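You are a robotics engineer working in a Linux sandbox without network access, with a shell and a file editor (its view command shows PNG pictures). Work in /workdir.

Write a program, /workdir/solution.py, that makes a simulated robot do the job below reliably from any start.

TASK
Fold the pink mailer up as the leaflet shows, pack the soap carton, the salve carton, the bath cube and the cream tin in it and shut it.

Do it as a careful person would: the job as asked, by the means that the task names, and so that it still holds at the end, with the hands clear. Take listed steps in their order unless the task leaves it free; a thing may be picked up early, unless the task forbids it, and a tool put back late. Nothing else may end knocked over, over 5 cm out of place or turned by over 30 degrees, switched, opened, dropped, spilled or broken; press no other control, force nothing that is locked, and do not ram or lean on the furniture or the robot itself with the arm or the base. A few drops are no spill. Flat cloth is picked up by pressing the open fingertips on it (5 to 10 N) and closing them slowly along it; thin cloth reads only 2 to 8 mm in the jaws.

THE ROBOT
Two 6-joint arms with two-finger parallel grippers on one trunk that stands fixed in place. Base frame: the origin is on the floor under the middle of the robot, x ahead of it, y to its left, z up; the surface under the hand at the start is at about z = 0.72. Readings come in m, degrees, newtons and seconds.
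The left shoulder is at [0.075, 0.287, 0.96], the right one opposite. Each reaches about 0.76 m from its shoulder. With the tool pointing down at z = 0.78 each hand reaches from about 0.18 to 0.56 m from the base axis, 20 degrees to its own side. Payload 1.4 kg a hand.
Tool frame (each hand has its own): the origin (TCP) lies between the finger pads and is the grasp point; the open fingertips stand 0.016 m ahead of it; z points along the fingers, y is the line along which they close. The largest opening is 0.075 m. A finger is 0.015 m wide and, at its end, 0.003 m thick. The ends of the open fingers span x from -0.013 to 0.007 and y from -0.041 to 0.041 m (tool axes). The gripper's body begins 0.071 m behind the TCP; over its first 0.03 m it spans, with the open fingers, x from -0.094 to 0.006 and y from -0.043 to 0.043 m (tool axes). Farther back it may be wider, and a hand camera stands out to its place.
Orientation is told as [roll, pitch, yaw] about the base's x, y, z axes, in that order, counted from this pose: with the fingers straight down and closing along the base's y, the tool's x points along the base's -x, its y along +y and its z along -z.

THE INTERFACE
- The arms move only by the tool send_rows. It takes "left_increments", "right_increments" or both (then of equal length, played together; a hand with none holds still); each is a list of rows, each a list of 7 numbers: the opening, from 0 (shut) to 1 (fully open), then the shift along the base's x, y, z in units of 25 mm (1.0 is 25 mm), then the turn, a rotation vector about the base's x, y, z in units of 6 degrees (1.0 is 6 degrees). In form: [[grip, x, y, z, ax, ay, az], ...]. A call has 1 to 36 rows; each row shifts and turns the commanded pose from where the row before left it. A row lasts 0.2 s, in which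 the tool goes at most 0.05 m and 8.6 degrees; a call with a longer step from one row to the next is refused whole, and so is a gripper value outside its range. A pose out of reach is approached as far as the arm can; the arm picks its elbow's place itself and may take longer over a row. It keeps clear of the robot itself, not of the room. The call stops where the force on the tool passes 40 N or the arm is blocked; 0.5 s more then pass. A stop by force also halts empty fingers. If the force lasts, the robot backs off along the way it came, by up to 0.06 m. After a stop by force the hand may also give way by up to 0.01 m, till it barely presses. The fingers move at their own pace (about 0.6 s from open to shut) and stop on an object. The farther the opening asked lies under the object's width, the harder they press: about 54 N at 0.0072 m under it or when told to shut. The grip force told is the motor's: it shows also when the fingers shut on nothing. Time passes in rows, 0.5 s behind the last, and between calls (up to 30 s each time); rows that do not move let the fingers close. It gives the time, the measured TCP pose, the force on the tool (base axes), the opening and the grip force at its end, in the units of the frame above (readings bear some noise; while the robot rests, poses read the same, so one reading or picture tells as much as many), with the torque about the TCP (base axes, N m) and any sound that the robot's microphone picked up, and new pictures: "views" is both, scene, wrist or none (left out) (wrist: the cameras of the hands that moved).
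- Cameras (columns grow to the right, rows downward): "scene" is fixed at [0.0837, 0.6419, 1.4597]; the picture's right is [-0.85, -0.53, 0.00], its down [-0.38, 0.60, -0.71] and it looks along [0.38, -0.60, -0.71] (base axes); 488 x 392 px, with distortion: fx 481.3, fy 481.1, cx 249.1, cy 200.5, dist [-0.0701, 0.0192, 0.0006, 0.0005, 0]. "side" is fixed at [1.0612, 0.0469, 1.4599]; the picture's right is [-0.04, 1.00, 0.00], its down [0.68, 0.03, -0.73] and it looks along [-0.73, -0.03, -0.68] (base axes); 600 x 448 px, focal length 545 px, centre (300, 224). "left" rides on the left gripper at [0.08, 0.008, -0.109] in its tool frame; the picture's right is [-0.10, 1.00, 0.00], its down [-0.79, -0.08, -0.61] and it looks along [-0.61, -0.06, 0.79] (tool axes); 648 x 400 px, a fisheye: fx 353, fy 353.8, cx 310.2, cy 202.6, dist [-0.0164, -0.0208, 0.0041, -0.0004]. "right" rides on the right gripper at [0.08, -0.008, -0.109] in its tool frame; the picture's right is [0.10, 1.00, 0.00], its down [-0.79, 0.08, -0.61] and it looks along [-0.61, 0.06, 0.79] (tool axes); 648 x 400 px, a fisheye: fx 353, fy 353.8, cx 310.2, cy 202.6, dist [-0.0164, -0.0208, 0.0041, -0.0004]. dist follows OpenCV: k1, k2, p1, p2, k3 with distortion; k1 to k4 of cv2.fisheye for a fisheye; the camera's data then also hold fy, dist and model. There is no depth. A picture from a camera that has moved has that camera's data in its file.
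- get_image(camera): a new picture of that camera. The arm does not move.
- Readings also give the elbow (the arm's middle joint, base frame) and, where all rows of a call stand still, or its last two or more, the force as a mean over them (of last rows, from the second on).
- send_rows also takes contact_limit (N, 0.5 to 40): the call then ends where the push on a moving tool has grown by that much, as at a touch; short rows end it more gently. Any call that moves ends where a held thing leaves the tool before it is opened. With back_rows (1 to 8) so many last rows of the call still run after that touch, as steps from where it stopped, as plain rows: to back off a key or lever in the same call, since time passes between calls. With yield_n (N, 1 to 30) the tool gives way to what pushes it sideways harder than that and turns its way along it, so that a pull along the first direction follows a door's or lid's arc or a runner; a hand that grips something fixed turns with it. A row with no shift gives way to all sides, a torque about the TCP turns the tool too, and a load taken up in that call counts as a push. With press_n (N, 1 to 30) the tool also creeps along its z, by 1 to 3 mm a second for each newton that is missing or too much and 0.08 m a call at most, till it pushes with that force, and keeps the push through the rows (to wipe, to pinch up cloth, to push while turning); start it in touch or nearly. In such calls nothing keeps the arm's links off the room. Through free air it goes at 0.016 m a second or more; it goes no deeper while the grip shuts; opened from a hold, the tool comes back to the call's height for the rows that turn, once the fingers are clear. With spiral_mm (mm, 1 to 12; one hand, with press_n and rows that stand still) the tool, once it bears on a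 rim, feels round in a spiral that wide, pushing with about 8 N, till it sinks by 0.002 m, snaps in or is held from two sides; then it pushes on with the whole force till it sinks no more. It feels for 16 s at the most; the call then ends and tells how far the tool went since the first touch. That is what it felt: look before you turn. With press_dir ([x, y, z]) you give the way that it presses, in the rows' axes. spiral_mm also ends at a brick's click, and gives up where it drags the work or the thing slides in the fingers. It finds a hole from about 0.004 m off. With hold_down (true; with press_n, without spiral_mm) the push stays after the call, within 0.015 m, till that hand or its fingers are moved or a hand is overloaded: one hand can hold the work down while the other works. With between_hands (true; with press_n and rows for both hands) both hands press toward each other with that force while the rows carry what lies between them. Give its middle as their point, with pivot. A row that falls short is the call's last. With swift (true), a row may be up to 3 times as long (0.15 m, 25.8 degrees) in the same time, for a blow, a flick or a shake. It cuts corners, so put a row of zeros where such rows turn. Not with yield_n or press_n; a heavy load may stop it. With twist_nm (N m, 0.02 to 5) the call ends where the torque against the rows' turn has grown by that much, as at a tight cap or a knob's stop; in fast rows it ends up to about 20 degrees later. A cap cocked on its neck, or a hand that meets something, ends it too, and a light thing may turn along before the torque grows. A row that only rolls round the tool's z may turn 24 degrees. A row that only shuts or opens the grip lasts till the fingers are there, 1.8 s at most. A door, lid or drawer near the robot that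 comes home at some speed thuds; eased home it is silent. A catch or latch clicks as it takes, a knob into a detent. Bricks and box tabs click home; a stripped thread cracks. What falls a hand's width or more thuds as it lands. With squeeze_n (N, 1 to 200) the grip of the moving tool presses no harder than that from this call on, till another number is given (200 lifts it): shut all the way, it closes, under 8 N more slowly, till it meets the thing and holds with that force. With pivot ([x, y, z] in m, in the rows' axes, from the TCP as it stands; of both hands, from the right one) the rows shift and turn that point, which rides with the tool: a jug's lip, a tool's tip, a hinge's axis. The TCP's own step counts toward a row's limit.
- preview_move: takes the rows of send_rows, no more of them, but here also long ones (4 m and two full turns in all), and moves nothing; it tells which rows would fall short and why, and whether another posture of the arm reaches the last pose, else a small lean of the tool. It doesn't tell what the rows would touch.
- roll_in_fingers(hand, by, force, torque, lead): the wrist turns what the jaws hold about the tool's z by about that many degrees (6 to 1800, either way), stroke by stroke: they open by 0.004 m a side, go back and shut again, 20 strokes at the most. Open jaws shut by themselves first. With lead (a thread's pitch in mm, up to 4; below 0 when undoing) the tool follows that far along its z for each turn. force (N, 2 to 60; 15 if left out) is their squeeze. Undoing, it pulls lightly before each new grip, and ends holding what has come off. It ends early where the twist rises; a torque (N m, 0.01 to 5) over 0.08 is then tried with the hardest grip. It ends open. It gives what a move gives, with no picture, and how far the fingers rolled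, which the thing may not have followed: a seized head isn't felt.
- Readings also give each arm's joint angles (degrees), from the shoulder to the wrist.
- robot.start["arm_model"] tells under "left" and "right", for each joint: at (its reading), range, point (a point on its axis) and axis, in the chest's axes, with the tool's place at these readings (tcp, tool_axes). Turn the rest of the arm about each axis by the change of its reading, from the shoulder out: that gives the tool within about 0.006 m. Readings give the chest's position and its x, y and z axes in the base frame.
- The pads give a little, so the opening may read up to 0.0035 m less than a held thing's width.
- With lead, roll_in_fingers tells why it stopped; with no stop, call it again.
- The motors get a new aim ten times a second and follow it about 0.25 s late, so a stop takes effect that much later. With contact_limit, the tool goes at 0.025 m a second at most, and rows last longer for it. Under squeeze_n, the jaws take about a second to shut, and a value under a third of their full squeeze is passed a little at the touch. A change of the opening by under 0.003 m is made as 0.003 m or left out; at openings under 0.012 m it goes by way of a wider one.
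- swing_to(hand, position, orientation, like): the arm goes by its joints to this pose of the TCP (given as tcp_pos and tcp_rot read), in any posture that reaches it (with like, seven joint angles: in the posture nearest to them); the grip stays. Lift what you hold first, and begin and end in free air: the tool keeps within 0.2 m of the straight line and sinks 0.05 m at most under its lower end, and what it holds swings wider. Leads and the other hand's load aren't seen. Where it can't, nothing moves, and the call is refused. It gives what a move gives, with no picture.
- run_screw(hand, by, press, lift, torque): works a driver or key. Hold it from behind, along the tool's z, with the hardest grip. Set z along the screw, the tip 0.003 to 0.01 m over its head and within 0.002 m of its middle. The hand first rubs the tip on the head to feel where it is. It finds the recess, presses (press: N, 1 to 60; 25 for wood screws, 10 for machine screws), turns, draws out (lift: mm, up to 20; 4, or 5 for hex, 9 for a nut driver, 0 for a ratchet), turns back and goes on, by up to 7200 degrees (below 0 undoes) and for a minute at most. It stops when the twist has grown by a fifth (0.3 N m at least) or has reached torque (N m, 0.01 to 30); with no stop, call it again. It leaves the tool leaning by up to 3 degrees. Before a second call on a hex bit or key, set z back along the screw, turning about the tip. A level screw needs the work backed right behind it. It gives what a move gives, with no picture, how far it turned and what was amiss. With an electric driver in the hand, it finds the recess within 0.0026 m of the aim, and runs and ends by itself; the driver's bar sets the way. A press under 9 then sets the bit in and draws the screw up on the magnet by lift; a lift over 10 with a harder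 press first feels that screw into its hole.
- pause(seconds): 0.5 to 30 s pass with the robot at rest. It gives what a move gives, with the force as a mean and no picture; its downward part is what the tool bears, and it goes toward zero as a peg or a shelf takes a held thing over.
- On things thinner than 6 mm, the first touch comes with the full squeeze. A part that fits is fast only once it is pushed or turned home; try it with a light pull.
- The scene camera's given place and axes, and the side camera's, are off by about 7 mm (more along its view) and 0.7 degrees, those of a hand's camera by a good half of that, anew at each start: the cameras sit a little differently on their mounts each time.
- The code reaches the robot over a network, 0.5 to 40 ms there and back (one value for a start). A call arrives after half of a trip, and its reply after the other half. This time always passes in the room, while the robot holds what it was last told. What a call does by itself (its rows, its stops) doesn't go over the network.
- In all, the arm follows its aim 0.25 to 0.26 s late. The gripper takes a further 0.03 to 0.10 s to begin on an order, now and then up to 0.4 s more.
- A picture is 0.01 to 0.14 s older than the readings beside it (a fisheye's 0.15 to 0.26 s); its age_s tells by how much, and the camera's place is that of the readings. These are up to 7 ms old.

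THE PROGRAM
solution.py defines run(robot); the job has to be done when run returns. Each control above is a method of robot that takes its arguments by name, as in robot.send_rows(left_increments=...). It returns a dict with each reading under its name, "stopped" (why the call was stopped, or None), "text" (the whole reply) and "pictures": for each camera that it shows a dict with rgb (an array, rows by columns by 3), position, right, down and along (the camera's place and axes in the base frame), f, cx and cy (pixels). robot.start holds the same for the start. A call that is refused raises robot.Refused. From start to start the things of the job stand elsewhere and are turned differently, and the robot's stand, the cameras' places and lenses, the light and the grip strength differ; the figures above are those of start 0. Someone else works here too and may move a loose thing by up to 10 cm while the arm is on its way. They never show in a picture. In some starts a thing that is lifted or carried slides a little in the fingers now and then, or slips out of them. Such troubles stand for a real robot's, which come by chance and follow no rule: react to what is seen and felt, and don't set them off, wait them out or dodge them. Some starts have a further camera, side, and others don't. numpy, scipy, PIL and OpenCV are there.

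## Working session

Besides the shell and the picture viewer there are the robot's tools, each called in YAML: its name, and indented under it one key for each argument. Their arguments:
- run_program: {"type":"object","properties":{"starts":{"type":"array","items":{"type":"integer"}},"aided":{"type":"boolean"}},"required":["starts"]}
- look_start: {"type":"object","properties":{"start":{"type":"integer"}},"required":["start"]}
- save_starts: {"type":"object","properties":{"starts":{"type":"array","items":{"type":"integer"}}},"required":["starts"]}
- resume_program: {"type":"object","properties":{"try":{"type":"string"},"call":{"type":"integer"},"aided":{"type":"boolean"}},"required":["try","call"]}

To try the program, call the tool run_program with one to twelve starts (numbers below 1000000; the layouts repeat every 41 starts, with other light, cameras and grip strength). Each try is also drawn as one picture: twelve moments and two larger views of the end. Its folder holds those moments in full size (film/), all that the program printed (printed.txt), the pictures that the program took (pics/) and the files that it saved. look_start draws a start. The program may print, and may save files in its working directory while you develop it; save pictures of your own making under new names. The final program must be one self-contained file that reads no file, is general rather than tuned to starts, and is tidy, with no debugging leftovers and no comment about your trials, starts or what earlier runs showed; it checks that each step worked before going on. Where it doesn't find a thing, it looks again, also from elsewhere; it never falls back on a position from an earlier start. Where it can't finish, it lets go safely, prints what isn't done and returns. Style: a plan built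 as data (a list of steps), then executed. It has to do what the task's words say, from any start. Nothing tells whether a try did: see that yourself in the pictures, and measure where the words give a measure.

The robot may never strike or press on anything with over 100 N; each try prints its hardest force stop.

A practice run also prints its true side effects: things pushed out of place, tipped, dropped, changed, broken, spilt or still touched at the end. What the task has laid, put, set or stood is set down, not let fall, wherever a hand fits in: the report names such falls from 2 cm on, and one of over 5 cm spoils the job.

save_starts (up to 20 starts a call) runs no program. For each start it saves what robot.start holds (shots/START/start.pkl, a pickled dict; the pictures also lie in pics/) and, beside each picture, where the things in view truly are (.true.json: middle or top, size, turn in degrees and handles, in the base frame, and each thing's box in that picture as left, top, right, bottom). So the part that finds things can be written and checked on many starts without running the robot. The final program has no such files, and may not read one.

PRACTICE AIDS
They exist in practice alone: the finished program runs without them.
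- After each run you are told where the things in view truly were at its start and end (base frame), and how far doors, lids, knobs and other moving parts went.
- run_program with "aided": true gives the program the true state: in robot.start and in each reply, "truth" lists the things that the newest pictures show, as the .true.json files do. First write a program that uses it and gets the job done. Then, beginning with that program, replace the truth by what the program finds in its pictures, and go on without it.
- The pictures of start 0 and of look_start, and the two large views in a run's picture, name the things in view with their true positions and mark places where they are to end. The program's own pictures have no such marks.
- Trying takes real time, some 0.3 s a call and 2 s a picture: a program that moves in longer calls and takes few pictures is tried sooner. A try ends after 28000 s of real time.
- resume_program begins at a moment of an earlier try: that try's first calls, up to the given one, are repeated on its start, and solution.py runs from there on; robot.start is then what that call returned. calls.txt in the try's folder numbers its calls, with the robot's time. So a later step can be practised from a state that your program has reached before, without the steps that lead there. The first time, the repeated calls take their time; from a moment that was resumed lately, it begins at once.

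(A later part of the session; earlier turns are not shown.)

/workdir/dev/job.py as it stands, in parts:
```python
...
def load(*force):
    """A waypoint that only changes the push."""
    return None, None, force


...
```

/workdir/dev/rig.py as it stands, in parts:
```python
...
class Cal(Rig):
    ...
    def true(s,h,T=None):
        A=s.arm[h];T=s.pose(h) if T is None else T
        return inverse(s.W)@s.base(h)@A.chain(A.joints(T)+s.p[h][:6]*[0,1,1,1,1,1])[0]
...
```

```bash
cd /workdir; cat dev/folds.py
```

```text
from job import *

# ---------------------------------------------------------------- folding the tray


def finger(opening):
    """The end of one finger, in the hand's frame; with a negative opening, of the other."""
    return 0, opening / 2, 0


def push(force, rotation, tip):
    """Force and torque about the hand's middle for a push with one of its points."""
    return np.r_[force, np.cross(rotation @ np.asarray(tip, float), force) / 1000]


def panel(name, angles):
    return BLANK.poses(angles)[name]


def hold_down(side, x, y, rotation, force):
    side.approach(at((x, y, 28), rotation), 0)
    side.go(at((x, y, 3), rotation), load(0, 0, -force), speed=8)


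def lift_off(side, x=0, z=30):
    side.go(load(), moved(side.here, x=x, z=z))


def prise_up(side, edge, y, span, roll):
    """Lifts a flat flap: one finger pins the card behind its crease while the other grips its edge and rolls it up."""
    anchor, level = (edge - span, y, CARD), math.degrees(CARD / span)

    def stand(lean, pin, toe):
        rotation = tilted(0, lean)
        return (at(anchor, rotation, finger(span)), None,
                push(-pin * Z, rotation, finger(span)) + push(-toe * Z, rotation, finger(-span)))

    start = stand(level, 0, 0)[0]
    side.approach(moved(start, z=30), min(OPEN, span + 13), confirm=True)
    side.go(moved(start, z=8), start, stand(level, 4, 4), speed=6, wait=1)
    side.go(jaws(span), wait=3)
    side.go(stand(level, 22, 5), wait=1)
    side.go(jaws(span - 8), wait=4, squeeze_n=10)
    side.go(stand(level, 22, 2.5), stand(level, 22, 0),
            *(stand(-angle, 22, -min(2, angle / 2.5)) for angle in (0, 2, 5, *np.linspace(9, roll, 4))), wait=2)
    top, _, pin = stand(-roll, 17.6, 0)
    side.go((None, min(OPEN, span + 14), pin), (moved(top, x=4), None, ()),
            at(np.add(anchor, (4, 0, 45)), tilted(), finger(span)), squeeze_n=200)


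# For each wall: the hand's slant on the ear, the ear's angle when it is taken, where and how the other hand holds
# the blank meanwhile, and the crank's way as (wall's angle, ear's angle, upward push).
CRANKS = {
    'back': (28, 66, (60, 0, tilted(0, 25, 0), 10),
             ((15, 55, 1), (30, 48, 1), (60, 28, 0), (90, 0, -1), (110, -15, -3), (125, -24, -4), (140, -30, -5))),
    'front': (43, 60, (55, -15, tilted(90, 25, -10), 8),
              ((30, 42, 0), (60, 30, 0), (75, 15, 0), (90, -8, -1), (105, -25, -3), (120, -30, -4), (142, -36, -5))),
}


def raise_wall(side, wall):
    """Takes the wall by its ear and cranks it well past upright, so that it stands when it springs back."""
    slant, taken, holder, way = CRANKS[wall]
    s, ear, rest, fork = (1 if wall == 'back' else -1), wall + ' ear', side.angle(wall), 36

    def on_ear(bend, fold, slant=slant, along=24, height=42, opening=0, lag=0):
        rotation = turn(-Y * lag) @ turn(Z * s * slant) @ tilted(0, 90)
        return panel('right ' + ear, {wall: bend, 'right ' + ear: fold}) @ at(
            (95 + along, s * (54 + height), 0 if opening else CARD / 2), rotation, finger(-opening))

    def under(x, y, z):
        return panel(wall, {wall: rest}) @ at((x, s * y, z), turn(Z * s * 10) @ tilted(0, 52), finger(-fork))

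    if side.angle(ear) < 10 and rest < 8:
        prise_up(side, 145, s * 76, 64, 29)
        side.expect({ear: 15})
    side.approach(under(160, 88, 14), fork, confirm=True)
    hold_down(side.other, *holder)
    side.go(under(150, 87, 5.5), under(135, 85, 5.5), speed=6)
    side.go(*(on_ear(rest, fold, slant * share, 38, 36, fork, lag) for fold, lag, share in
              ((30, 15, 0.45), (45, 10, 0.7), (taken, 4, 1))), on_ear(rest, taken, opening=fork), speed=6)
    side.go(*((on_ear(rest, taken, opening=fork * share), fork * share) for share in (0.75, 0.5, 0.25, 0)), wait=3)
    side.expect({ear: taken})
    side.job.require(side.hand.width > 1.2, f'the {ear} is not in the fingers')
    lift_off(side.other, x=10, z=20)
    side.job.stand_back(side.other.hand)
    way = [(on_ear(bend, fold), None, (0, 0, force)) for bend, fold, force in way if bend > rest + 10]
    side.go(*way, speed=6)
    side.job.pause(6)
    side.go(*way[-2:-4:-1], (way[-4][0], None, ()), speed=8)
    side.go(jaws(24), jaws(24), drawn_back(side.here, 50), speed=10)
    side.expect({wall: 70, ear: -3})


# The way of the shut fingers behind each ear: its angle, how far along it and how far off it they are, and their lean.
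SWEEPS = {
    'back': ((0, 66, 22, 10, 40, -30), (0, 44, 18, 7, 45, -25), (45, 42, 16, 6, 40, -30), (90, 42, 16, 4, 30, -40),
             (125, 42, 16, 5, 25, -42), (160, 42, 16, 5, 10, -45)),
    'front': ((0, 66, 22, 14, 35, -12), (0, 44, 18, 10, 35, -12), (45, 42, 16, 6, 38, -20), (90, 42, 16, 4, 38, -20),
              (125, 42, 16, 6, 35, -15), (160, 42, 16, 7, 28, -6)),
}


def fold_ears(side):
    """Sweeps both ears of one side far in, so that they spring back to a right angle."""
    hold_down(side.other, 140, 0, tilted(60, 20, -10), 14)
    for wall, sweep in SWEEPS.items():
        s, ear, way = (1 if wall == 'back' else -1), wall + ' ear', []
        if side.angle(ear) < 60:
            for fold, along, height, off, out, back in sweep:
                pose = panel('right ' + ear, {wall: side.angle(wall), 'right ' + ear: fold})
                way.append((at(carry(pose, (95 + along, s * (54 + height), -off)), tilted(0, out, back)), 0,
                            pose[:3, 2] * 0.8 * (fold > 10)))
            side.approach(way[0][0], 0, confirm=wall == 'back')
            side.go(*way[1:], speed=8, wait=1)
            side.go((way[-2][0], 0, ()), way[-3][0], moved(way[-3][0], x=25), moved(way[-3][0], x=50, z=25), speed=12)
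            side.expect({ear: 82})
    lift_off(side.other)


def start_side_wall(side):
    prise_up(side, 222.3, -26, 58.5, 35)
    side.expect({'top': 2, 'inner': 14})


def on_inner(outer, top, inner, along, y=0, off=0):
    """The inner wall's pose for these angles, and a point on its outer face."""
    pose = panel('right inner', {'right outer': outer, 'right top': top, 'right inner': inner})
    return pose, carry(pose, (163 + along, y, -off))


def clasp(side):
    """Takes hold of a finished side wall."""
    rotation = tilted(0, 0, -28)
    side.approach(at((95, -32, 80), rotation), 30)
    side.go(at((95, -12, 40), rotation), (at((95, -12, 39), rotation), 0), wait=3, speed=10, squeeze_n=20)
    side.go(load(0, 0, -6))


def unclasp(side):
    side.go(load(), (moved(side.here, z=1), 30), moved(side.here, y=-22, z=43), squeeze_n=200, speed=12)


def stand_up_side(side):
    """Gets a finger under the side's end and swings the whole side upright to break its crease."""
    fork = 36

    def under(point, out, back):
        return at(point, tilted(0, out, back), finger(-fork))

    def behind(outer, top, out, back, along=44, off=0):
        return under(on_inner(outer, top, top, along, 0, off)[1], out, back)

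    side.approach(under((235, 0, 14), 50, -8), fork, confirm=True)
    if side.other.angle('outer') < 80:
        hold_down(side.other, 55, 0, tilted(20, 15, -24), 10)
    side.go(under((225, 0, 5), 50, -8), under((212, 0, 5), 50, -8), speed=6)
    side.go(behind(6, 10, 50, -8), behind(25, 11, 50, -10), behind(50, 10, 45, -15), behind(75, 10, 40, -20),
            behind(90, 14, 35, -25), speed=8)
    side.go(behind(70, 10, 35, -25), behind(40, 9, 45, -15), behind(40, 9, 45, -15, 75, 10), speed=10)
    side.expect({'outer': 38, 'top': 1, 'inner': 16})
    if side.other.angle('outer') < 80:
        lift_off(side.other, z=70)


def gather(side):
    """Presses this side's ears down between the fingers, which draws the front and the back wall upright."""
    rotation, flank = tilted(-90, 44, 0), (-22, 0, -18)
    force = push(-13 * Z, rotation, flank)
    side.approach(at((99, 0, 78), rotation, flank), 74, confirm=True)
    side.go(at((99, 0, 60), rotation, flank), (None, None, force), speed=6, wait=1)
    side.go((at((98, 0, 56), rotation, flank), 48), (at((97, 0, 49), rotation, flank), 22), speed=1.2, wait=1)
    side.expect({'front': 89, 'back': 90})


def roll_in(side):
    """Rolls the side over its ears, squeezes its two walls together and presses the tabs into their slots."""
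    y, rest = -18, side.angle('outer')

    def astride(x, z, out=0):
        return at((x, y, z), tilted(0, out, -22))

    way = []
    for outer, top, inner, out, opening, off, force in (
            (rest + 2, 1, 17, 42, 60, 3, 0), (68, 8, 22, 35, 60, 3, 0), (80, 20, 35, 35, 60, 2, 0),
            (80, 40, 48, 18, 60, 1, 1), (80, 55, 60, 12, 60, 0, 1.5), (82, 68, 72, 6, 54, 0, 1.5)):
        pose, point = on_inner(outer, top, inner, 42, y, off)
        way.append((at(point, tilted(0, out, -22), finger(opening)), opening, pose[:3, 2] * force))
    side.approach(at(on_inner(rest, 1, 16, 42, y, 16)[1], tilted(0, 42, -20), finger(60)), 60)
    side.go(*way, (astride(93, 14), 44, (1.5, 0, -2)), (astride(89, 8), 36, (1.5, 0, -2.5)), speed=7, wait=1)
    side.go((astride(92, 8.5), 18, (0, 0, -1)), (astride(95, 9, 3), 0, ()), wait=3, speed=1.5, squeeze_n=200)
    side.expect({'outer': 90, 'top': 90, 'inner': 90})
    for _ in range(3):
        if side.hand.width > 11.5:
            side.go(*(astride(95, 9, out) for out in (8, -4, 8, 0)), wait=1, speed=3)
    side.job.require(side.hand.width < 11.5, 'the side wall does not close')
    light = max(0, side.hand.width - 0.6)
    side.go((astride(95, 9.3), 13), wait=1)
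    side.go((astride(95, 9), light), wait=3)
    for force in (10, 17, 24):
        if 'heard' in side.go((astride(94, 8 - force / 8), None, (0, 0, -force)), wait=2):
            break
    side.go((astride(95, 6), None, ()), (astride(95, 7.5), 24), wait=1)
    side.go(moved(astride(96, 75), y=-12), (astride(95, 75), 0), speed=12)
    side.go(astride(94, 62), load(0, 0, -18), wait=2, speed=5)
    side.go(load(), moved(astride(96, 85), y=-10))


def fold_side(side):
    """Makes one double side wall, while the other hand keeps the tray square and in its place."""
    second = side.other.angle('outer') > 80
    if side.angle('outer') < 20 and side.angle('top') + side.angle('inner') < 8:
        start_side_wall(side)
    if second:
        clasp(side.other)
    if side.angle('outer') < 25:
        stand_up_side(side)
        side.job.look([side.hand], [side.crease('outer')])
        side.job.require(side.angle('outer') > 22, 'the side has not come up')
    if not second:
        gather(side.other)
    roll_in(side)
    if second:
        unclasp(side.other)
    else:
        lift_off(side.other, x=10, z=35)


# ---------------------------------------------------------------- shutting the lid
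# With the back wall upright, the lid's frame is the mailer's, turned about the lid's crease.


def lid_at(angle):
    return about((0, 54, 59.05), X * angle)


def on_wing(x, y, z=108, lid=0, out=72):
    return lid_at(lid) @ at((x, y, z), tilted(90, out, 0))


def hold_lid(side):
    """Pinches the lid across its flat wing."""
    lid = side.angle('lid')
    side.approach(on_wing(155, 54, 112, lid, 68), 34, confirm=True)
    side.go(on_wing(66, 54, 94, lid, 68), speed=10)
    side.go((on_wing(65, 54, 94, lid, 68), 0), wait=4, squeeze_n=40)
    side.job.require(side.hand.width > 1.2, 'the lid is not in the fingers')


def fold_wing(side):
    """Sweeps the wing round with one finger and pinches it flat on the lid; the hand keeps holding both."""
    lid, opening = side.angle('lid'), 42
    swing = [(38, 18)] + [(39 * math.cos(a) + 4 * math.sin(a), 4 * math.cos(a) - 39 * math.sin(a))
                          for a in np.radians([15, 35, 60, 85, 105, 122])]
    way = [lid_at(lid) @ at((87 + x, 54 + y, 112), tilted(90, 72, 0), finger(opening)) for x, y in swing]
    side.approach(moved(way[0], x=22), opening)
    side.go(way[0])
    side.track(way[1:])
    side.go((on_wing(66, 51, lid=lid), 0, ()), speed=3, wait=4, squeeze_n=40)
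    side.expect({'wing': 172})
    side.job.require(side.hand.width > 3.5, 'the wing is not folded')


def release_wing(side, lid):
    side.go((on_wing(72, 44, lid=lid), 28, ()), (on_wing(88, 42, lid=lid), 36), on_wing(130, 42, lid=lid),
            speed=5, squeeze_n=200)
    side.expect({'wing': 100})


def wedge(lid, tuck, back, along, x):
    """Pose and opening with the front finger on the tuck and the rear one on the lid."""
    front, rear = math.radians(180 - tuck - lid + back), math.radians(lid - back)
    opening = along * math.cos(front) * (math.tan(rear) + math.tan(front)) + 3
    point = carry(panel('tuck', {'back': 90, 'lid': lid, 'tuck': tuck}), (x, 216.2 + along, 0))
    return at(point, tilted(90, 0, -back), finger(opening)), opening


def on_lid(lid, back, off, opening=72):
    """Pose and opening with the rear finger on the lid, that far from its end."""
    return at(carry(lid_at(lid), (30, 55.35, 163.5 - off)), tilted(90, 0, -back), finger(-opening)), opening


def fold_tuck(side, lid):
    """Sweeps the tuck down onto the wings and keeps it there between the fingers."""
    swing = [(40, 15)] + [(r * math.cos(a) + 3 * math.sin(a), 3 * math.cos(a) - r * math.sin(a))
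                          for r, a in zip((41, 41, 41, 39, 35), np.radians([15, 35, 60, 85, 105]))]
    way = [lid_at(lid) @ at((35, 54 + y, 163.5 + z), tilted(90, 0, 3 - z / 8), finger(44)) for z, y in swing]
    side.approach(moved(way[0], z=22), 44)
    side.go(way[0])
    side.track(way[1:])
    side.go((*wedge(lid, 118, 10, 28, 35), (0, 0, -5)), speed=4, wait=1)
    side.expect({'tuck': 116})


def shut_lid(side):
    """Folds the wings and the tuck, leads the tuck in behind the front wall and presses the lid down."""
    job, other, rest = side.job, side.other, side.angle('lid')
    hold_lid(other)
    fold_wing(side)
    grip = other.here
    other.go((grip, 34, ()), drawn_back(grip, 25), moved(drawn_back(grip, 25), x=70, z=15), speed=10, wait=1, squeeze_n=200)
    job.look([other.hand])
    fold_wing(other)
    release_wing(side, rest)
    other.go(on_wing(66, 51, lid=max(17, rest)), speed=5, wait=1)
    side.expect({'lid': max(15, rest)})
    job.look([side.hand], ['lid'])
    fold_tuck(side, side.angle('lid'))
    release_wing(other, side.angle('lid'))
    other.go(moved(other.here, x=50, z=20))
    side.go((*wedge(max(28, rest), 120, 16, 28, 35), (0, -1, -5)), speed=6)
    side.expect({'lid': max(28, rest)})
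    rotation = tilted(0, 48, 5)
    other.approach(at((25, 85, 45), rotation), 0)
    other.go(at((10, 70, 32), rotation), at((8, 62, 32), rotation), speed=6)
    for lid, back, force in ((45, 25, (0, 1.5, -4.5)), (58, 30, (0, 3, -3.5)), (64, 33, (0, 3.5, -3)), (70, 36, (0, 3.5, -3))):
        side.go((*wedge(lid, 122, back, 30, 30), force), speed=5)
    for pose, force in ((on_lid(72, 25, 26, 50), 3), (on_lid(76, 15, 24), 4), (on_lid(84, 12, 24), 5), (on_lid(90, 10, 24), 12)):
        side.go((*pose, (0, 0, -force)), speed=4, wait=1)
    job.pause(8)
    side.go(load(), on_lid(60, 10, 24)[0], speed=4)
    other.go(at((25, 90, 50), rotation), speed=8)
    side.expect({'lid': 90, 'tuck': 88})
```

```bash
cd /workdir; cat dev/plan.py; cat dev/vt.py; ls runs | tail -3; ls runs/085*
```

```text
from folds import *

# ---------------------------------------------------------------- the goods
# For each: its width between the fingers, the turn after which it is the same again, its
# place in the mailer, how far before its middle it is taken and the hand's lean.

Packing = collections.namedtuple('Packing', 'width period x y ahead lean')
PACKING = {
    'soap carton': Packing(42, 180, -43, 4, 4, 28),
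    'salve carton': Packing(22, 180, -1, 4, 4, 28),
    'bath cube': Packing(36, 90, 39, 23, 5, 37),
    'cream tin': Packing(44, 15, 42, -19, -2, 22),
}


def grasp(name):
    """The hand's pose in the frame of an item that lies as it will in the mailer."""
    return at((0, -PACKING[name].ahead, 7.5), tilted(0, 0, -PACKING[name].lean))


def radius(name):
    return math.hypot(*SIZES[name][:2]) / 2


def best_grasp(job, hand, item):
    """The slack and the pose of the best way for this hand to take the item."""
    things, opening = cKDTree(job.obstacles(but=item.name)), PACKING[item.name].width + 16
    options = []
    for angle in range(90, 450, PACKING[item.name].period):
        pose = item.pose @ on_table(0, 0, angle) @ grasp(item.name)
        slack = min(hand.margin(pose), hand.margin(moved(pose, z=45)), 30)
        if slack > 0:
            shape = hand.shape(pose, opening)
            slack = min(slack, trunk_gap(shape) / 1.5, 3 * (things.query(shape[:, :3])[0] - shape[:, 3]).min())
        options.append((slack, pose))
    return max(options, key=lambda option: option[0])


def pick_up(job, hand, name):
    """Goes over the item, looks again where it is and takes it."""
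    width = PACKING[name].width
    for _ in range(4):
        before = job.items[name]
        job.travel(hand, moved(best_grasp(job, hand, before)[1], z=45), width + 16, wait=1)
        views = job.views([hand])
        found = (find_item(before, views[:1], near(before.pose[:3, 3], 20))
                 or find_item(before, views, near(before.pose[:3, 3], 140) & job.on_mat(-40)))
        if not found:
            job.seek_items([name])
            continue
        job.items[name] = found
        slack, pose = best_grasp(job, hand, found)
        if np.abs(carry(hand.goal, LID_ROOM[:1] / 8) - carry(moved(pose, z=45), LID_ROOM[:1] / 8)).max() < 12:
            job.require(slack > 1, f'the {name} cannot be taken where it lies')
            job.move({hand: [moved(pose, z=28), pose]}, speed=8, wait=1)
            job.move({hand: [(moved(pose, z=-0.2), 0)]}, wait=5, squeeze_n=9)
            job.require(abs(hand.width - width + 1) < 4.5, f'the {name} is not in the fingers')
            return
    raise Trouble(f'the {name} is not where it was seen')


def put_down(job, hand, name, pose):
    job.move({hand: [(moved(pose, z=6), None, None), (pose, None, np.r_[-Z, 0, 0, 0])]}, speed=6, wait=1)
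    job.move({hand: [(moved(pose, z=0.2), PACKING[name].width + 4, np.zeros(6))]}, wait=2, squeeze_n=200)
    job.move({hand: [(moved(pose, z=25), None, None)]}, speed=10)


def in_the_way(job, points):
    spots = cKDTree(points)
    return [name for name, item in job.items.items()
            if name not in job.packed and spots.query(item.pose[:2, 3])[0] < radius(name) + 12]


def set_aside(job, name, points):
    """Slides an item, just clear of the table, to the nearest spot where it will not be in the way."""
    hand = job.body.left if job.items[name].pose[1, 3] > job.mailer.pose[1, 3] else job.body.right
    item, taken = job.items[name], cKDTree(np.r_[points, job.keep_free])
    others = np.array([other.pose[:2, 3] for other in job.items.values() if other is not item])
    spots = GROUND[::3, ::3][job.on_mat(radius(name))[::3, ::3]]
    spots = spots[(taken.query(spots)[0] > radius(name) + 22) & (cdist(spots, others).min(1) > 90)]
    spots = spots[np.argsort(np.linalg.norm(spots - item.pose[:2, 3], axis=1))]

    def placed(spot, by):
        return item.changed(on_table(*spot, yaw_of(item.pose) + by))

    goals = (placed(spot, by) for spot in spots[:300] for by in (0, 30, -30))
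    goal = next((goal for goal in goals if hand.margin(goal.pose @ inverse(item.pose) @ best_grasp(job, hand, item)[1]) > 10
                 and best_grasp(job, hand, goal)[0] > 10), None)
    job.require(goal, f'there is no room to set the {name} aside')
    pick_up(job, hand, name)
    begin, end = hand.goal, goal.pose @ inverse(job.items[name].pose) @ hand.goal
    height = 8 if cdist(np.linspace(begin[:2, 3], end[:2, 3], 20), others).min() > 75 else 30
    job.move({hand: [moved(begin, z=height), moved(end, z=height)]}, speed=12)
    job.items[name] = goal
    put_down(job, hand, name, end)
    job.move({hand: [moved(end, z=45)]})


def make_room(job, points):
    """Sets aside what lies among these points, beginning with what is easiest to take."""
    for name in sorted(in_the_way(job, points), key=lambda name: -max(
            best_grasp(job, hand, job.items[name])[0] for hand in job.body.hands.values())):
        set_aside(job, name, points)


def pack(side, name):
    """Takes an item from the table and sets it down at its place in the mailer."""
    job, hand, packing = side.job, side.hand, PACKING[name]
    place = on_table(packing.x, packing.y, 0, CARD)
    above = moved(place @ grasp(name), y=-12, z=68)
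    if isinstance(job, Rehearsal):
        job.move({hand: [(job.mailer.pose @ pose, packing.width, None) for pose in (above, place @ grasp(name))]})
        return
    job.stand_back(side.other.hand)
    pick_up(job, hand, name)
    job.move({hand: [moved(hand.goal, z=32)]}, speed=10)
    job.travel(hand, job.mailer.pose @ above, 0, speed=25, wait=1, but=name, held=packing.width)
    job.require(hand.width > packing.width - 6, f'the {name} has slipped out')
    job.look([hand])
    job.move({hand: [job.mailer.pose @ above, job.mailer.pose @ moved(place @ grasp(name), z=25)]}, speed=8)
    put_down(job, hand, name, job.mailer.pose @ place @ grasp(name))
    job.move({hand: [(job.mailer.pose @ above, OPEN * 0 + packing.width + 4)]}, speed=12, wait=1)
    job.items[name] = job.items[name].changed(job.mailer.pose @ place @ on_table(0, 0, 90))
    job.packed.add(name)


# ---------------------------------------------------------------- placing the mailer


def handles(side, poses):
    """Poses, best first, in which the hand can lead the mailer through these poses of its own."""
    job, hand = side.job, side.hand
    if side.angle('outer') > 70:
        return [at((95, -12, 39), tilted(0, 0, -28))]
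    spots = [(65, 0), (65, 30)] + [(135, 0), (135, -25), (135, 25)] * (side.angle('outer') < 8) + [
        (65, 150), (110, 170)] * (side.angle('back') < 8)
    card, options = cKDTree(job.mailer.points), []
    balls = hand_shape(0, hand.side)
    far = np.linalg.norm(balls[:, :3], axis=1)
    for (x, y), yaw, out, back in itertools.product(spots, (-90, -60, -30, 0, 30, 60, 90), (0, 18), (0, -15, -30)):
        local = at((x, y, 3), tilted(yaw, out, back))
        along = [pose @ inverse(job.mailer.pose) @ side.world(local) for pose in poses]
        slack = min(20, *map(hand.margin, along), *(pose[0, 3] - job.near + 32 for pose in along))
        if slack > 3:
            clear = (card.query(carry(along[0], balls[:, :3]))[0] - 1.5 - balls[:, 3]) / np.clip(far / 80, 0.25, 1)
            slack = min(slack, clear[far > 14].min(), *(trunk_gap(hand.shape(pose, 0)) - 10 for pose in along))
        if slack > 3:
            options.append((slack + x / 15 - abs(y) / 50, local))
    return [local for _, local in sorted(options, key=lambda option: -option[0])]


def drag(job, stance):
    """Leads the mailer with both hands to the stance, or as far toward it as they can."""
    sides, begin = [Side(job, name) for name in HANDS], job.mailer.pose

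    def apart(pair):
        return all(gap(*(side.hand.shape(pose @ inverse(begin) @ side.world(local), 0)
                         for side, local in zip(sides, pair))) > 20 for pose in poses[::3])

    for share in (1, 0.6, 0.3):
        poses = [blend(begin, stance, share * part) for part in np.linspace(0, 1, 7)]
        pair = next(filter(apart, itertools.product(*(handles(side, poses[::3])[:12] for side in sides))), None)
        if pair:
            break
    job.require(pair, 'the mailer cannot be moved to where it is needed')
    paths, down = {}, np.r_[-7 * Z, 0, 0, 0]
    for side, local in zip(sides, pair):
        if side.angle('outer') > 70:
            clasp(side)
        else:
            side.approach(moved(local, z=28), 0, confirm=side is sides[1])
    for side, local in zip(sides, pair):
        way = [pose @ inverse(begin) @ side.world(local) for pose in poses]
        way = [moved(pose, *(side.world(local) - way[0])[:3, 3] * (1 - part)) for pose, part in zip(way, np.linspace(0, 1, 7))]
        pulls = [down + np.r_[2.6 * unit((b - a)[:3, 3]), 0, 0, 0] for a, b in zip(way, way[1:])]
        paths[side.hand] = [way[0], (None, None, down), (None, None, pulls[0])] + [
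            (pose, None, pull) for pose, pull in zip(way[1:], pulls)]
    job.move(paths, speed=9)
    for _ in range(3):
        if max(np.linalg.norm((hand.pose - hand.goal)[:2, 3]) for hand in paths) > 3:
            job.move({hand: [(None, None, hand.force + np.r_[np.clip(0.9 * hand.lacking()[:2], -3, 3), np.zeros(4)])]
                      for hand in paths})
    job.move({hand: [(moved(hand.goal, *(hand.pose - hand.goal)[:2, 3]), None, down)] for hand in paths})
    shift = np.mean([(side.hand.goal - way_end)[:2, 3] for side, way_end in
                     ((side, paths[side.hand][-1][0]) for side in sides)], 0)
    job.mailer = job.mailer.changed(moved(poses[-1], *shift))
    for side in sides:
        unclasp(side) if side.angle('outer') > 70 else lift_off(side)


def swept(mailer, stance):
    flat = carry(inverse(mailer.pose), mailer.points[mailer.points[:, 2] < 40])
    return np.concatenate([carry(blend(mailer.pose, stance, part), thinned(flat))[:, :2] for part in np.linspace(0, 1, 9)])


def rehearse(job, steps):
    rehearsal = Rehearsal(job)
    for step in steps:
        step.action(Side(rehearsal, step.side), *step.arguments)
    return rehearsal


def choose_stance(job, rehearsal):
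    """The worth and the pose of the best place for the mailer: easy to reach, near, and with few items in the way."""
    best, here = (-99, None), job.mailer.pose
    for spread in ((120, 140, 48), (20, 24, 6), (8, 8, 2)):
        middle = best[1] or (390, 0, -90)
        for place in itertools.product(*(np.linspace(m - s, m + s, 9 if best[1] is None else 5) for m, s in zip(middle, spread))):
            cost = np.linalg.norm(place[:2] - here[:2, 3]) / 120 + abs(wrap(place[2] - yaw_of(here))) / 30
            worth = min(12, rehearsal.slack(on_table(*place), max(-12, best[0] + cost))) - cost
            if worth > best[0]:
                best = max(best, (worth - 0.8 * len(in_the_way(job, rehearsal.footprint(on_table(*place)))), place))
    return best[0], on_table(*best[1])


def take_stance(job, rehearsal, stance, wanted):
    """Moves the mailer to the stance unless what was rehearsed can be done where it is, and clears the room for that."""
    wanted = min(wanted, rehearsal.slack(stance) - 2)
    for less in (0, 1, 2, 3):
        if rehearsal.slack(job.mailer.pose) >= max(1.5, wanted - less):
            break
        make_room(job, swept(job.mailer, stance))
        drag(job, stance)
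        job.survey()
    job.require(rehearsal.slack(job.mailer.pose) > 1, 'the mailer does not lie where the hands can work on it')
    make_room(job, rehearsal.footprint(job.mailer.pose))


# ---------------------------------------------------------------- the plan

Step = collections.namedtuple('Step', 'title side action arguments bends')
Stage = collections.namedtuple('Stage', 'stance steps')
ATTEMPTS = 4


def stage_options(job):
    """The stages of the job in their order, each as the ways to do it; a way is a list of steps."""
    def wall(name):
        return [[Step(f'raise the {name} wall', side, raise_wall, (name,),
                      {name: (52, 110), f'{side} {name} ear': (-60, 130)})] for side in HANDS]

    def hand_for(name):
        return 'left' if job.items[name].pose[1, 3] > job.mailer.pose[1, 3] else 'right'

    tray = [Step(f'fold the {side} ears in', side, fold_ears, (),
                 {f'{side} back ear': (55, 180), f'{side} front ear': (55, 180)}) for side in HANDS]
    tray += [Step(f'lift the end of the {side} side', side, start_side_wall, (), {f'{side} inner': (6, 60)}) for side in HANDS]
    tray += [Step(f'fold the {side} side wall', side, fold_side, (), {f'{side} outer': (78, 110)}) for side in HANDS[::-1]]
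    goods = [Step(f'pack the {name}', hand_for(name), pack, (name,), {}) for name in GOODS]
    lid = [Step('shut the lid', 'right', shut_lid, (), {'lid': (84, 100)})]
    return [wall('back'), wall('front'), [tray + goods + lid]]


def make_plan(job):
    """Chooses for each stage the way to do it and the mailer's place."""
    plan, state = [], Rehearsal(job)
    for ways in stage_options(job):
        rehearsals = [rehearse(state, steps) for steps in ways]
        (_, stance), steps, rehearsal = max(zip((choose_stance(state, each) for each in rehearsals), ways, rehearsals),
                                            key=lambda option: option[0][0])
        job.keep_free = np.r_[job.keep_free, swept(state.mailer, stance), rehearsal.footprint(stance)]
        state.mailer = rehearsal.mailer.changed(stance)
        plan.append(Stage(stance, steps))
    return plan


def carry_out(job, stage, step):
    """Does a step and looks whether it worked, again and again if need be."""
    for _ in range(ATTEMPTS):
        try:
            first = step is stage.steps[0]
            take_stance(job, rehearse(job, stage.steps if first else [step]), stage.stance, 7 if first else 3)
            step.action(Side(job, step.side), *step.arguments)
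            job.survey(list(step.bends))
            for crease, (low, high) in step.bends.items():
                job.require(low <= job.mailer.angles[crease] <= high,
                            f'the {crease} is at {job.mailer.angles[crease]:.0f} degrees')
            return
        except (Trouble, job.robot.Refused) as trouble:
            print(f'{step.title}: {trouble}')
            job.let_go()
            with contextlib.suppress(Trouble):
                job.survey(list(step.bends))
    raise Trouble(f'could not {step.title}')
# vision test helpers
from sight import *
import pickle,glob,json,time
np.set_printoptions(precision=1,suppress=True,linewidth=190)
TABLE=frame(origin=(0,0,720))
def load(s):
    d=pickle.load(open(f'/workdir/shots/{s}/start.pkl','rb'));T={}
    for f in glob.glob(f'/workdir/shots/{s}/pics/*.true.json'):
        for t in json.load(open(f))['things']: T[t['name']]=t
    return d,T
def tpose(t): return on_table(t['centre'][0]*1000,t['centre'][1]*1000,t['yaw'])
def diff(a,b): return np.r_[(a-b)[:2,3],wrap(yaw_of(a)-yaw_of(b))]
def overlay(v,things,c=None,ev=None):
    im=v.picture['rgb'][...,::-1].copy();p=v.pose
    if ev: im=np.dstack([(v.evidence(ev)*100+128).astype(np.uint8)]*3)
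    if c is not None: v.pose=shifted(p,c)
    for t in things:
        cs=cv2.findContours(v.draw(t),cv2.RETR_LIST,cv2.CHAIN_APPROX_NONE)[0];cv2.drawContours(im,cs,-1,(255,255,0) if not ev else (0,0,255),1)
    v.pose=p;return im
def tname(k):
    k=k[12:];return k.replace('wall top','top').replace('lid wing','wing').replace(' flap','').replace(' wall','')
def tangles(truth): return {tname(t['name']):t['now'] for t in truth if 'now' in t}
def oldname(k): return {'R':'right ','L':'left '}[k[-1]]+k[:-1] if k[-1] in 'RL' else k
083_start37
084_start37
085_start37
calls.txt
film
film.png
log.pkl
pics
printed.txt
solution.py
```

```bash
cd /workdir; cat solution.py; sed -n 1,140p dev/lab.py; head -30 runs/085_start37/calls.txt
```

```text
import sys; sys.path.insert(0,'/workdir/dev')
from lab import *
@session(84,287)
def run(B):
    B.s=1;backstop(B);carry_lid(B,30);press_lid(B,30)
    if not B.dry:
        B.robot.pause(seconds=30);B.ang('side');print(B.A)
# development harness round Body
from body import *
from model import *
import pickle,time,copy
np.set_printoptions(precision=1,suppress=True,linewidth=170)
def mo(yaw=0,lu=0,lv=0): return turn([-lv,lu,0])@turn(Z*(90+yaw))@DOWN
def at(p,R,tip=(0,0,0)): return frame(R,np.asarray(p,float)-R@np.asarray(tip,float))
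def push(F,R,tip): return np.r_[F,np.cross(R@np.asarray(tip,float),F)/1000]
def short(k):
    k=k[12:];side='R' if k.startswith('right') else 'L' if k.startswith('left') else ''
    k=k.split(' ',1)[1] if side else k
    return {'wall top':'top','lid wing':'wing','tuck flap':'tuck'}.get(k,k.replace(' wall',''))+side
class Dry:
    def __init__(s,B): s.start={'t':0}
    def get_image(s,**k): raise RuntimeError('dry')
    def send_rows(s,**k): return dict(stopped=None,t=0,left_grasp_force=0,right_grasp_force=0)
class Lab(Body):
    def __init__(s,robot,start='37',resume=None):
        s.log=[];s.truth={};s.n=0;s.t0=time.time();s.A={};s.dry=robot is None
        if s.dry:
            robot=Dry(s)
            if not resume: robot.start=pickle.load(open(f'/workdir/runs/004_start{start}/log.pkl','rb'))[0]
        if resume:
            s.log=pickle.load(open(f'/workdir/runs/{resume[0]}/log.pkl','rb'))[:resume[1]+1];s.n=resume[1]
            s.robot=robot;s.hands=copy.deepcopy(s.log[-1]['hands']);s.M=s.log[-1]['M'];s.A=dict(s.log[-1].get('A',{}));s.left,s.right=s.hands.values();s.reply=robot.start
            for h in s.hands.values(): h.force=np.r_[h.force,0,0,0][:6]
            return
        Body.__init__(s,robot);c=pickle.load(open('/workdir/dev/cal.pkl','rb'))
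        for n,h in s.hands.items(): h.set_errors(c[start,n]);h.goal=h.pose
        s.note(robot.start);s.M=s.where();s.keep(robot.start)
    def note(s,r):
        for t in r.get('truth',[]) or []: s.truth[t['name']]=t
    def where(s):
        m=s.truth['pink mailer'];return frame(turn(Z*m['yaw']),[m['centre'][0]*1000,m['centre'][1]*1000,0])
    def keep(s,r): s.log.append(dict(r,hands=copy.deepcopy(s.hands),M=s.M,A=dict(s.A)))
    def take(s,r):
        if s.dry:
            for h in s.hands.values(): h.joints=h.wanted;h.width=h.opening
            s.reply=r;return
        Body.take(s,r);s.n+=1;s.note(r);s.keep(r)
    def save(s):
        if s.dry: return
        pickle.dump(s.log,open('log.pkl','wb'));print('real',round(time.time()-s.t0),'sim',s.reply['t'])
    def look(s,c):
        r=s.robot.get_image(camera=c);s.note(r);s.n+=1;s.keep(r);return r['pictures'][c]
    s=1
    @property
    def own(s): return s.right if s.s>0 else s.left
    @property
    def oth(s): return s.left if s.s>0 else s.right
    def W(s,P): return s.M@np.diag([s.s,1,1,1])@P@np.diag([1,s.s,1,1])
    def go(s,tag='',say=True,**k):
        paths={};S=s.M[:3,:3]@np.diag([s.s,1,1])
        for n,h in (('own',s.own),('oth',s.oth)):
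            if n in k:
                paths[h]=[]
                for w in k.pop(n):
                    w=(w if isinstance(w,tuple) else (w,))+(None,None)
                    paths[h].append((None if w[0] is None else s.W(w[0]),w[1],None if w[2] is None else (np.r_[w[2],0,0,0][:6].reshape(2,3)@S.T*[[1],[s.s]]).ravel()))
        try: r=s.move(paths,**k)
        except Trouble as e:
            print('TROUBLE',e);s.save();raise
        if say and not s.dry: print(s.n,tag,*[f"{h.name[0]} {s.at(h)[:3,3]} off {S.T@(h.pose-h.goal)[:3,3]} w {h.width:.1f}" for h in paths],*[])
        for x in r:
            if not x.startswith(('left','right','chest')) and x not in ('t','text','stopped','truth','pictures'): print('  !!',s.n,x,r[x])
        return r
    def at(s,h): return np.diag([s.s,1,1,1])@inverse(s.M)@h.pose@np.diag([1,s.s,1,1])
    def ang(s,*cams,adopt=False):
        if s.dry: return
        s.truth={}
        for c in cams or ('side',): s.look(c)
        m=s.truth.get('pink mailer');o=''
        if m:
            D=inverse(s.M)@s.where();o=f"at {D[:2,3]} {turn_of(D[:3,:3])[2]:.0f} z{m['centre'][2]} t{m['tilt']}"
            if adopt: s.M=s.where();s.log[-1]['M']=s.M
        new={short(k):t['now'] for k,t in s.truth.items() if 'now' in t}
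        print('   ',s.n,o,{k:v for k,v in new.items() if abs(v-s.A.get(k,0))>=1.5});s.A.update(new);s.log[-1]['A']=dict(s.A)
    def travel(s,h,pose,w=None):
        w=h.opening if w is None else w
        way=s.find_way(h,s.W(pose),w,Mailer(s.M,s.A).points())
        return s.move({h:[(p,w) for p in way]},speed=40)
    def clear(s,tag='',**A):
        s.A.update(A)
        if s.dry:
            from off import report
            print(tag,report(s.M,s.A,**{n:(inverse(s.M)@h.goal,h.opening) for n,h in s.hands.items()}),'lead',[round(np.linalg.norm((h.aim-h.arm.chain(h.wanted)[0])[:3,3])) for h in s.hands.values()])
def flip(B,h,edge,out,O0,span,roll,F=22,lift=2,N=10,toe=5,say=True):
    """edge: point on the card's edge; out: outward direction; O0: upright hand closing along out; span: anchor to edge"""
    out=np.asarray(out,float);s=np.sign(O0[:,1]@out);ax=np.cross(out,Z)
    I=lambda w:(0,-s*w/2,0);U=lambda w:(0,s*w/2,0);n=h.name;key='own' if h is B.own else 'oth'
    p=np.asarray(edge,float)-span*out+[0,0,2.7];w=min(75,span+13);O=turn(ax*-math.degrees(2.7/span))@O0
    go=lambda path,**k:B.go(**{key:path},say=False,**k)
    f=lambda t:say and not B.dry and print(B.n,t,carry(B.at(h),I(h.width)).round(1),carry(B.at(h),U(h.width)).round(1),'w',round(h.width,1),B.reply[n+'_grasp_force'],end=' ')
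    P=at(p,O,I(span));load=lambda a,b,O=O:push([0,0,-a],O,I(span))+push([0,0,-b],O,U(span))
    B.travel(h,frame(origin=Z*30)@P,w)
    go([frame(origin=Z*8)@P,P,(None,None,load(4,4))],speed=6,wait=1);f('set')
    go([(None,span)],wait=3);f('shut')
    go([(None,None,load(F,toe))],wait=1);f('load')
    go([(None,span-8)],wait=4,squeeze_n=N);f('grip')
    path=[(None,None,load(F,toe/2)),(None,None,load(F,0))]
    for a in (0,2,5,*np.linspace(9,roll,4)):
        O=turn(ax*a)@O0;path.append((at(p,O,I(span)),None,load(F,-lift*min(1,a/5),O)))
    go(path,wait=2);f('top')
    if say: B.ang(n)
    go([(None,min(75,span+14),load(F*.8,0,O)),(at(p+4*out,O,I(span)),None,[0,0,0]),at(p+4*out+[0,0,45],O0,I(span))],squeeze_n=200)
def drag(B,h,x,y,yaw,O=None,p=(0,25,3),F=22,w=73):
    goal=frame(turn(Z*yaw),[x,y,0]);O=mo(0) if O is None else O;P=at(p,O)
    B.travel(h,at(np.add(p,[0,0,30]),O),w);a=B.W(P);b=goal@inverse(B.M)@a
    f=np.r_[0,0,-F,0,0,0];d=(b-a)[:3,3];t=turn_of(b[:3,:3]@a[:3,:3].T)[2]
    v=unit(np.r_[d[:2],np.radians(t)*60]);g=f+0.29*(F+1.8)*np.r_[v[0],v[1],0,0,0,v[2]*.06]
    B.move({h:[a,(None,None,f)]},speed=8);B.move({h:[(None,None,g),b,(None,None,f),(None,None,f*0),frame(origin=Z*35)@b]},speed=10)
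    B.M=goal;B.ang(h.name,adopt=True)
def natural(h,p,lean=None):
    d=(np.asarray(p,float)-h.arm.points[0])[:2];lean=np.clip((np.linalg.norm(d)-400)/4,0,30) if lean is None else lean
    return frame(turn(Z*math.degrees(math.atan2(d[1],d[0])))@turn(-Y*lean)@DOWN,p)
def drag2(B,x,y,yaw,u=130,v=0,F=7,say=True):
    goal=frame(turn(Z*yaw),[x,y,0]);pts={B.right:[u,v,3],B.left:[-u,v,3]};paths={}
    for h,p in pts.items():
        a=carry(B.M,p);way=B.find_way(h,natural(h,a+Z*30),0,Mailer(B.M,B.A).points());B.move({h:[(q,0) for q in way]},speed=40)
    for h,p in pts.items():
        P=[carry(blend(B.M,goal,s),p) for s in np.linspace(0,1,7)];f=np.r_[0,0,-F,0,0,0]
        g=lambda a,b:f+np.r_[unit(b-a)*.29*(F+.9)*min(1,np.linalg.norm(b-a)/1),0,0,0]
        paths[h]=[natural(h,P[0]),(None,None,f),(None,None,g(P[0],P[1]))]+[(natural(h,b),None,g(a,b)) for a,b in zip(P,P[1:])]+[(None,None,f),(None,None,f*0),natural(h,P[-1]+Z*30)]
    B.move(paths,speed=9);B.M=goal
    if say: B.ang('side',adopt=True)
MIR=lambda P:np.diag([-1,1,1,1])@P@np.diag([1,-1,1,1])
def slack(B,h,T,w,t):
    m=h.margin(T)
    if m<4: return m-30
    s=h.shape(T,w);d=np.linalg.norm(s[:,:3]-T[:3,3],axis=1);k=d>14;scale=np.clip(d[k]/80,.25,1)
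    return min(((t.query(s[k,:3])[0]-1.5-s[k,3])/scale).min(),((s[k,2]-s[k,3])/scale).min(),trunk_gap(s)-15,m)
def drag3(B,x,y,yaw,F=7,say=True):
    goal=frame(turn(Z*yaw),[x,y,0]);paths={};up=frame(origin=Z*30);pts={}
    Ms=[blend(B.M,goal,s) for s in (0,.5,1)];ts=[cKDTree(Mailer(M,B.A).points()) for M in Ms]
    for h in (B.right,B.left):
        opts=[at([140,v,3],mo(a,lu,lv)) for v in (0,-25,25) for a in (-90,-60,0,30,60,90) for lu in (0,15) for lv in (0,-15,-30)]
        opts=[P if h is B.right else MIR(P) for P in opts]
        pts[h]=max(opts,key=lambda P:min(20,*(slack(B,h,M@P,0,t) for M,t in zip(Ms,ts))))
    for h,p in pts.items():
        way=B.find_way(h,up@B.M@p,0,Mailer(B.M,B.A).points());B.move({h:[(q,0) for q in way]},speed=40)
1 2.3 s send_rows
2 4.3 s send_rows
3 9.0 s send_rows
4 9.0 s get_image
5 10.8 s send_rows
6 12.8 s send_rows
7 15.4 s send_rows
8 17.6 s send_rows
9 20.0 s send_rows
10 21.5 s send_rows
11 23.3 s send_rows
12 29.6 s send_rows
13 32.4 s send_rows
14 32.5 s get_image
15 35.1 s send_rows
16 38.8 s send_rows
17 40.5 s send_rows
18 40.6 s get_image
19 41.9 s send_rows
20 43.3 s send_rows
21 45.1 s send_rows
22 45.1 s get_image
23 46.2 s send_rows
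24 46.3 s get_image
25 48.3 s send_rows
26 48.3 s get_image
27 48.3 s get_image
28 51.0 s send_rows
29 52.8 s send_rows
30 54.4 s send_rows
```

```bash
cd /workdir/dev; python3 - <<'E'
import pickle,json,glob
d=pickle.load(open('/workdir/shots/3/start.pkl','rb'))
print(d.keys())
for f in glob.glob('/workdir/shots/3/pics/*side*.true.json'):
    for t in json.load(open(f))['things']: print(t)
E
```

```text
dict_keys(['stopped', 'text', 't', 'left_tcp_pos', 'left_tcp_rot', 'left_contact_force', 'left_wrist_torque', 'left_grip_width', 'left_grasp_force', 'left_joint angles', 'left_elbow', 'right_tcp_pos', 'right_tcp_rot', 'right_contact_force', 'right_wrist_torque', 'right_grip_width', 'right_grasp_force', 'right_joint angles', 'right_elbow', 'chest position', 'chest axes', 'pictures', 'arm_model'])
{'name': 'pink mailer', 'centre': [0.449, 0.122, 0.721], 'size': [0.196, 0.108, 0.003], 'yaw': -95.0, 'tilt': 0, 'foot_top_z': [0.72, 0.723], 'box': [229, 229, 313, 317]}
{'name': 'soap carton', 'centre': [0.391, 0.396, 0.73], 'size': [0.062, 0.042, 0.02], 'yaw': -108.0, 'tilt': 0, 'foot_top_z': [0.72, 0.74], 'box': [230, 376, 264, 414]}
{'name': 'pink mailer inside', 'top': [0.453, 0.121, 0.723], 'size': [0.152, 0.081], 'yaw': -95.0}
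{'name': 'salve carton', 'centre': [0.347, -0.232, 0.73], 'size': [0.068, 0.022, 0.02], 'yaw': -91.0, 'tilt': 0, 'foot_top_z': [0.72, 0.74], 'box': [350, 155, 366, 179]}
{'name': 'bath cube', 'centre': [0.456, 0.406, 0.731], 'size': [0.036, 0.036, 0.022], 'yaw': -93.0, 'tilt': 0, 'foot_top_z': [0.72, 0.742], 'box': [201, 377, 229, 406]}
{'name': 'cream tin', 'centre': [0.476, -0.248, 0.729], 'size': [0.044, 0.044, 0.019], 'yaw': -112.0, 'tilt': 0, 'foot_top_z': [0.72, 0.739], 'box': [304, 143, 321, 159]}
{'name': 'pink mailer right front ear', 'centre': [0.356, 0.011, 0.721], 'handles': [[0.359, -0.007, 0.721]], 'moves': 'turns', 'axis': [-1.0, 0.09, 0.0], 'pivot': [0.357, 0.035, 0.721], 'now': -0.0, 'shut_open': [90.0, 0.0], 'box': [314, 230, 338, 254]}
{'name': 'pink mailer right inner wall', 'centre': [0.431, -0.069, 0.721], 'handles': [[0.429, -0.09, 0.721]], 'moves': 'turns', 'axis': [-1.0, 0.09, 0.0], 'pivot': [0.434, -0.041, 0.721], 'now': 0.0, 'shut_open': [90.0, 0.0], 'box': [284, 193, 330, 223]}
{'name': 'pink mailer right wall top', 'centre': [0.434, -0.037, 0.721], 'moves': 'turns', 'axis': [-1.0, 0.09, 0.0], 'pivot': [0.434, -0.034, 0.721], 'now': 0.0, 'shut_open': [90.0, 0.0], 'box': [282, 209, 323, 225]}
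{'name': 'pink mailer right outer wall', 'centre': [0.437, -0.005, 0.721], 'moves': 'turns', 'axis': [-1.0, 0.09, 0.0], 'pivot': [0.44, 0.024, 0.721], 'now': -0.0, 'shut_open': [90.0, 0.0], 'box': [270, 211, 323, 244]}
{'name': 'pink mailer right back ear', 'centre': [0.519, -0.004, 0.721], 'handles': [[0.513, -0.022, 0.721]], 'moves': 'turns', 'axis': [-1.0, 0.09, 0.0], 'pivot': [0.523, 0.019, 0.721], 'now': 0.0, 'shut_open': [90.0, 0.0], 'box': [249, 209, 277, 229]}
{'name': 'pink mailer front wall', 'centre': [0.367, 0.13, 0.721], 'moves': 'turns', 'axis': [0.09, 1.0, 0.0], 'pivot': [0.395, 0.127, 0.721], 'now': 0.0, 'shut_open': [90.0, 0.0], 'box': [276, 245, 336, 327]}
{'name': 'pink mailer back wall', 'centre': [0.532, 0.114, 0.721], 'moves': 'turns', 'axis': [-0.09, -1.0, 0.0], 'pivot': [0.503, 0.117, 0.721], 'now': -0.0, 'shut_open': [90.0, 0.0], 'box': [206, 222, 269, 297]}
{'name': 'pink mailer right lid wing', 'centre': [0.603, -0.002, 0.721], 'handles': [[0.612, -0.022, 0.721]], 'moves': 'turns', 'axis': [-1.0, 0.09, 0.0], 'pivot': [0.603, 0.02, 0.721], 'now': 0.0, 'shut_open': [90.0, 0.0], 'box': [210, 199, 247, 224]}
{'name': 'pink mailer left front ear', 'centre': [0.379, 0.248, 0.721], 'handles': [[0.384, 0.265, 0.721]], 'moves': 'turns', 'axis': [1.0, -0.09, 0.0], 'pivot': [0.375, 0.224, 0.721], 'now': -0.0, 'shut_open': [90.0, 0.0], 'box': [268, 316, 301, 344]}
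{'name': 'pink mailer lid', 'centre': [0.613, 0.106, 0.721], 'moves': 'turns', 'axis': [-0.09, -1.0, 0.0], 'pivot': [0.56, 0.111, 0.721], 'now': -0.0, 'shut_open': [90.0, 0.0], 'box': [167, 210, 246, 284]}
```

```bash
cd /workdir; ls runs/085_start37/pics | head; ls runs/085_start37/pics | wc -l; cat runs/085_start37/pics/*side.json | head -c 700; echo; df -h /workdir | tail -1; du -sh runs; tail -3 runs/085_start37/calls.txt; nproc; free -g
```

```text
352_side.json
352_side.png
357_side.json
357_side.png
359_side.json
359_side.png
361_side.json
361_side.png
363_side.json
363_side.png
24
{"position": [0.8924, -0.1673, 1.5945], "right": [0.2012, 0.9795, 0.0], "down": [0.8091, -0.1662, -0.5636], "along": [-0.5521, 0.1134, -0.826], "f": 502.2, "cx": 300.0, "cy": 224.0, "age_s": 0.051}{"position": [0.8924, -0.1673, 1.5945], "right": [0.2012, 0.9795, 0.0], "down": [0.8091, -0.1662, -0.5636], "along": [-0.5521, 0.1134, -0.826], "f": 502.2, "cx": 300.0, "cy": 224.0, "age_s": 0.026}{"position": [0.8924, -0.1673, 1.5945], "right": [0.2012, 0.9795, 0.0], "down": [0.8091, -0.1662, -0.5636], "along": [-0.5521, 0.1134, -0.826], "f": 502.2, "cx": 300.0, "cy": 224.0, "age_s": 0.031}{"position": [0.8924, -0.1673, 1.5945], "right": [0.2012, 0.9795, 0.0], "down": [0.8091, -0.1662, -0.5636], "
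/dev/vda        252G  4.5G   77G   6% /
2.9G	runs
309 606.2 s get_image
310 636.7 s pause
311 636.8 s get_image
2
               total        used        free      shared  buff/cache   available
Mem:               3           0           3           0           0           3
Swap:              0           0           0
```

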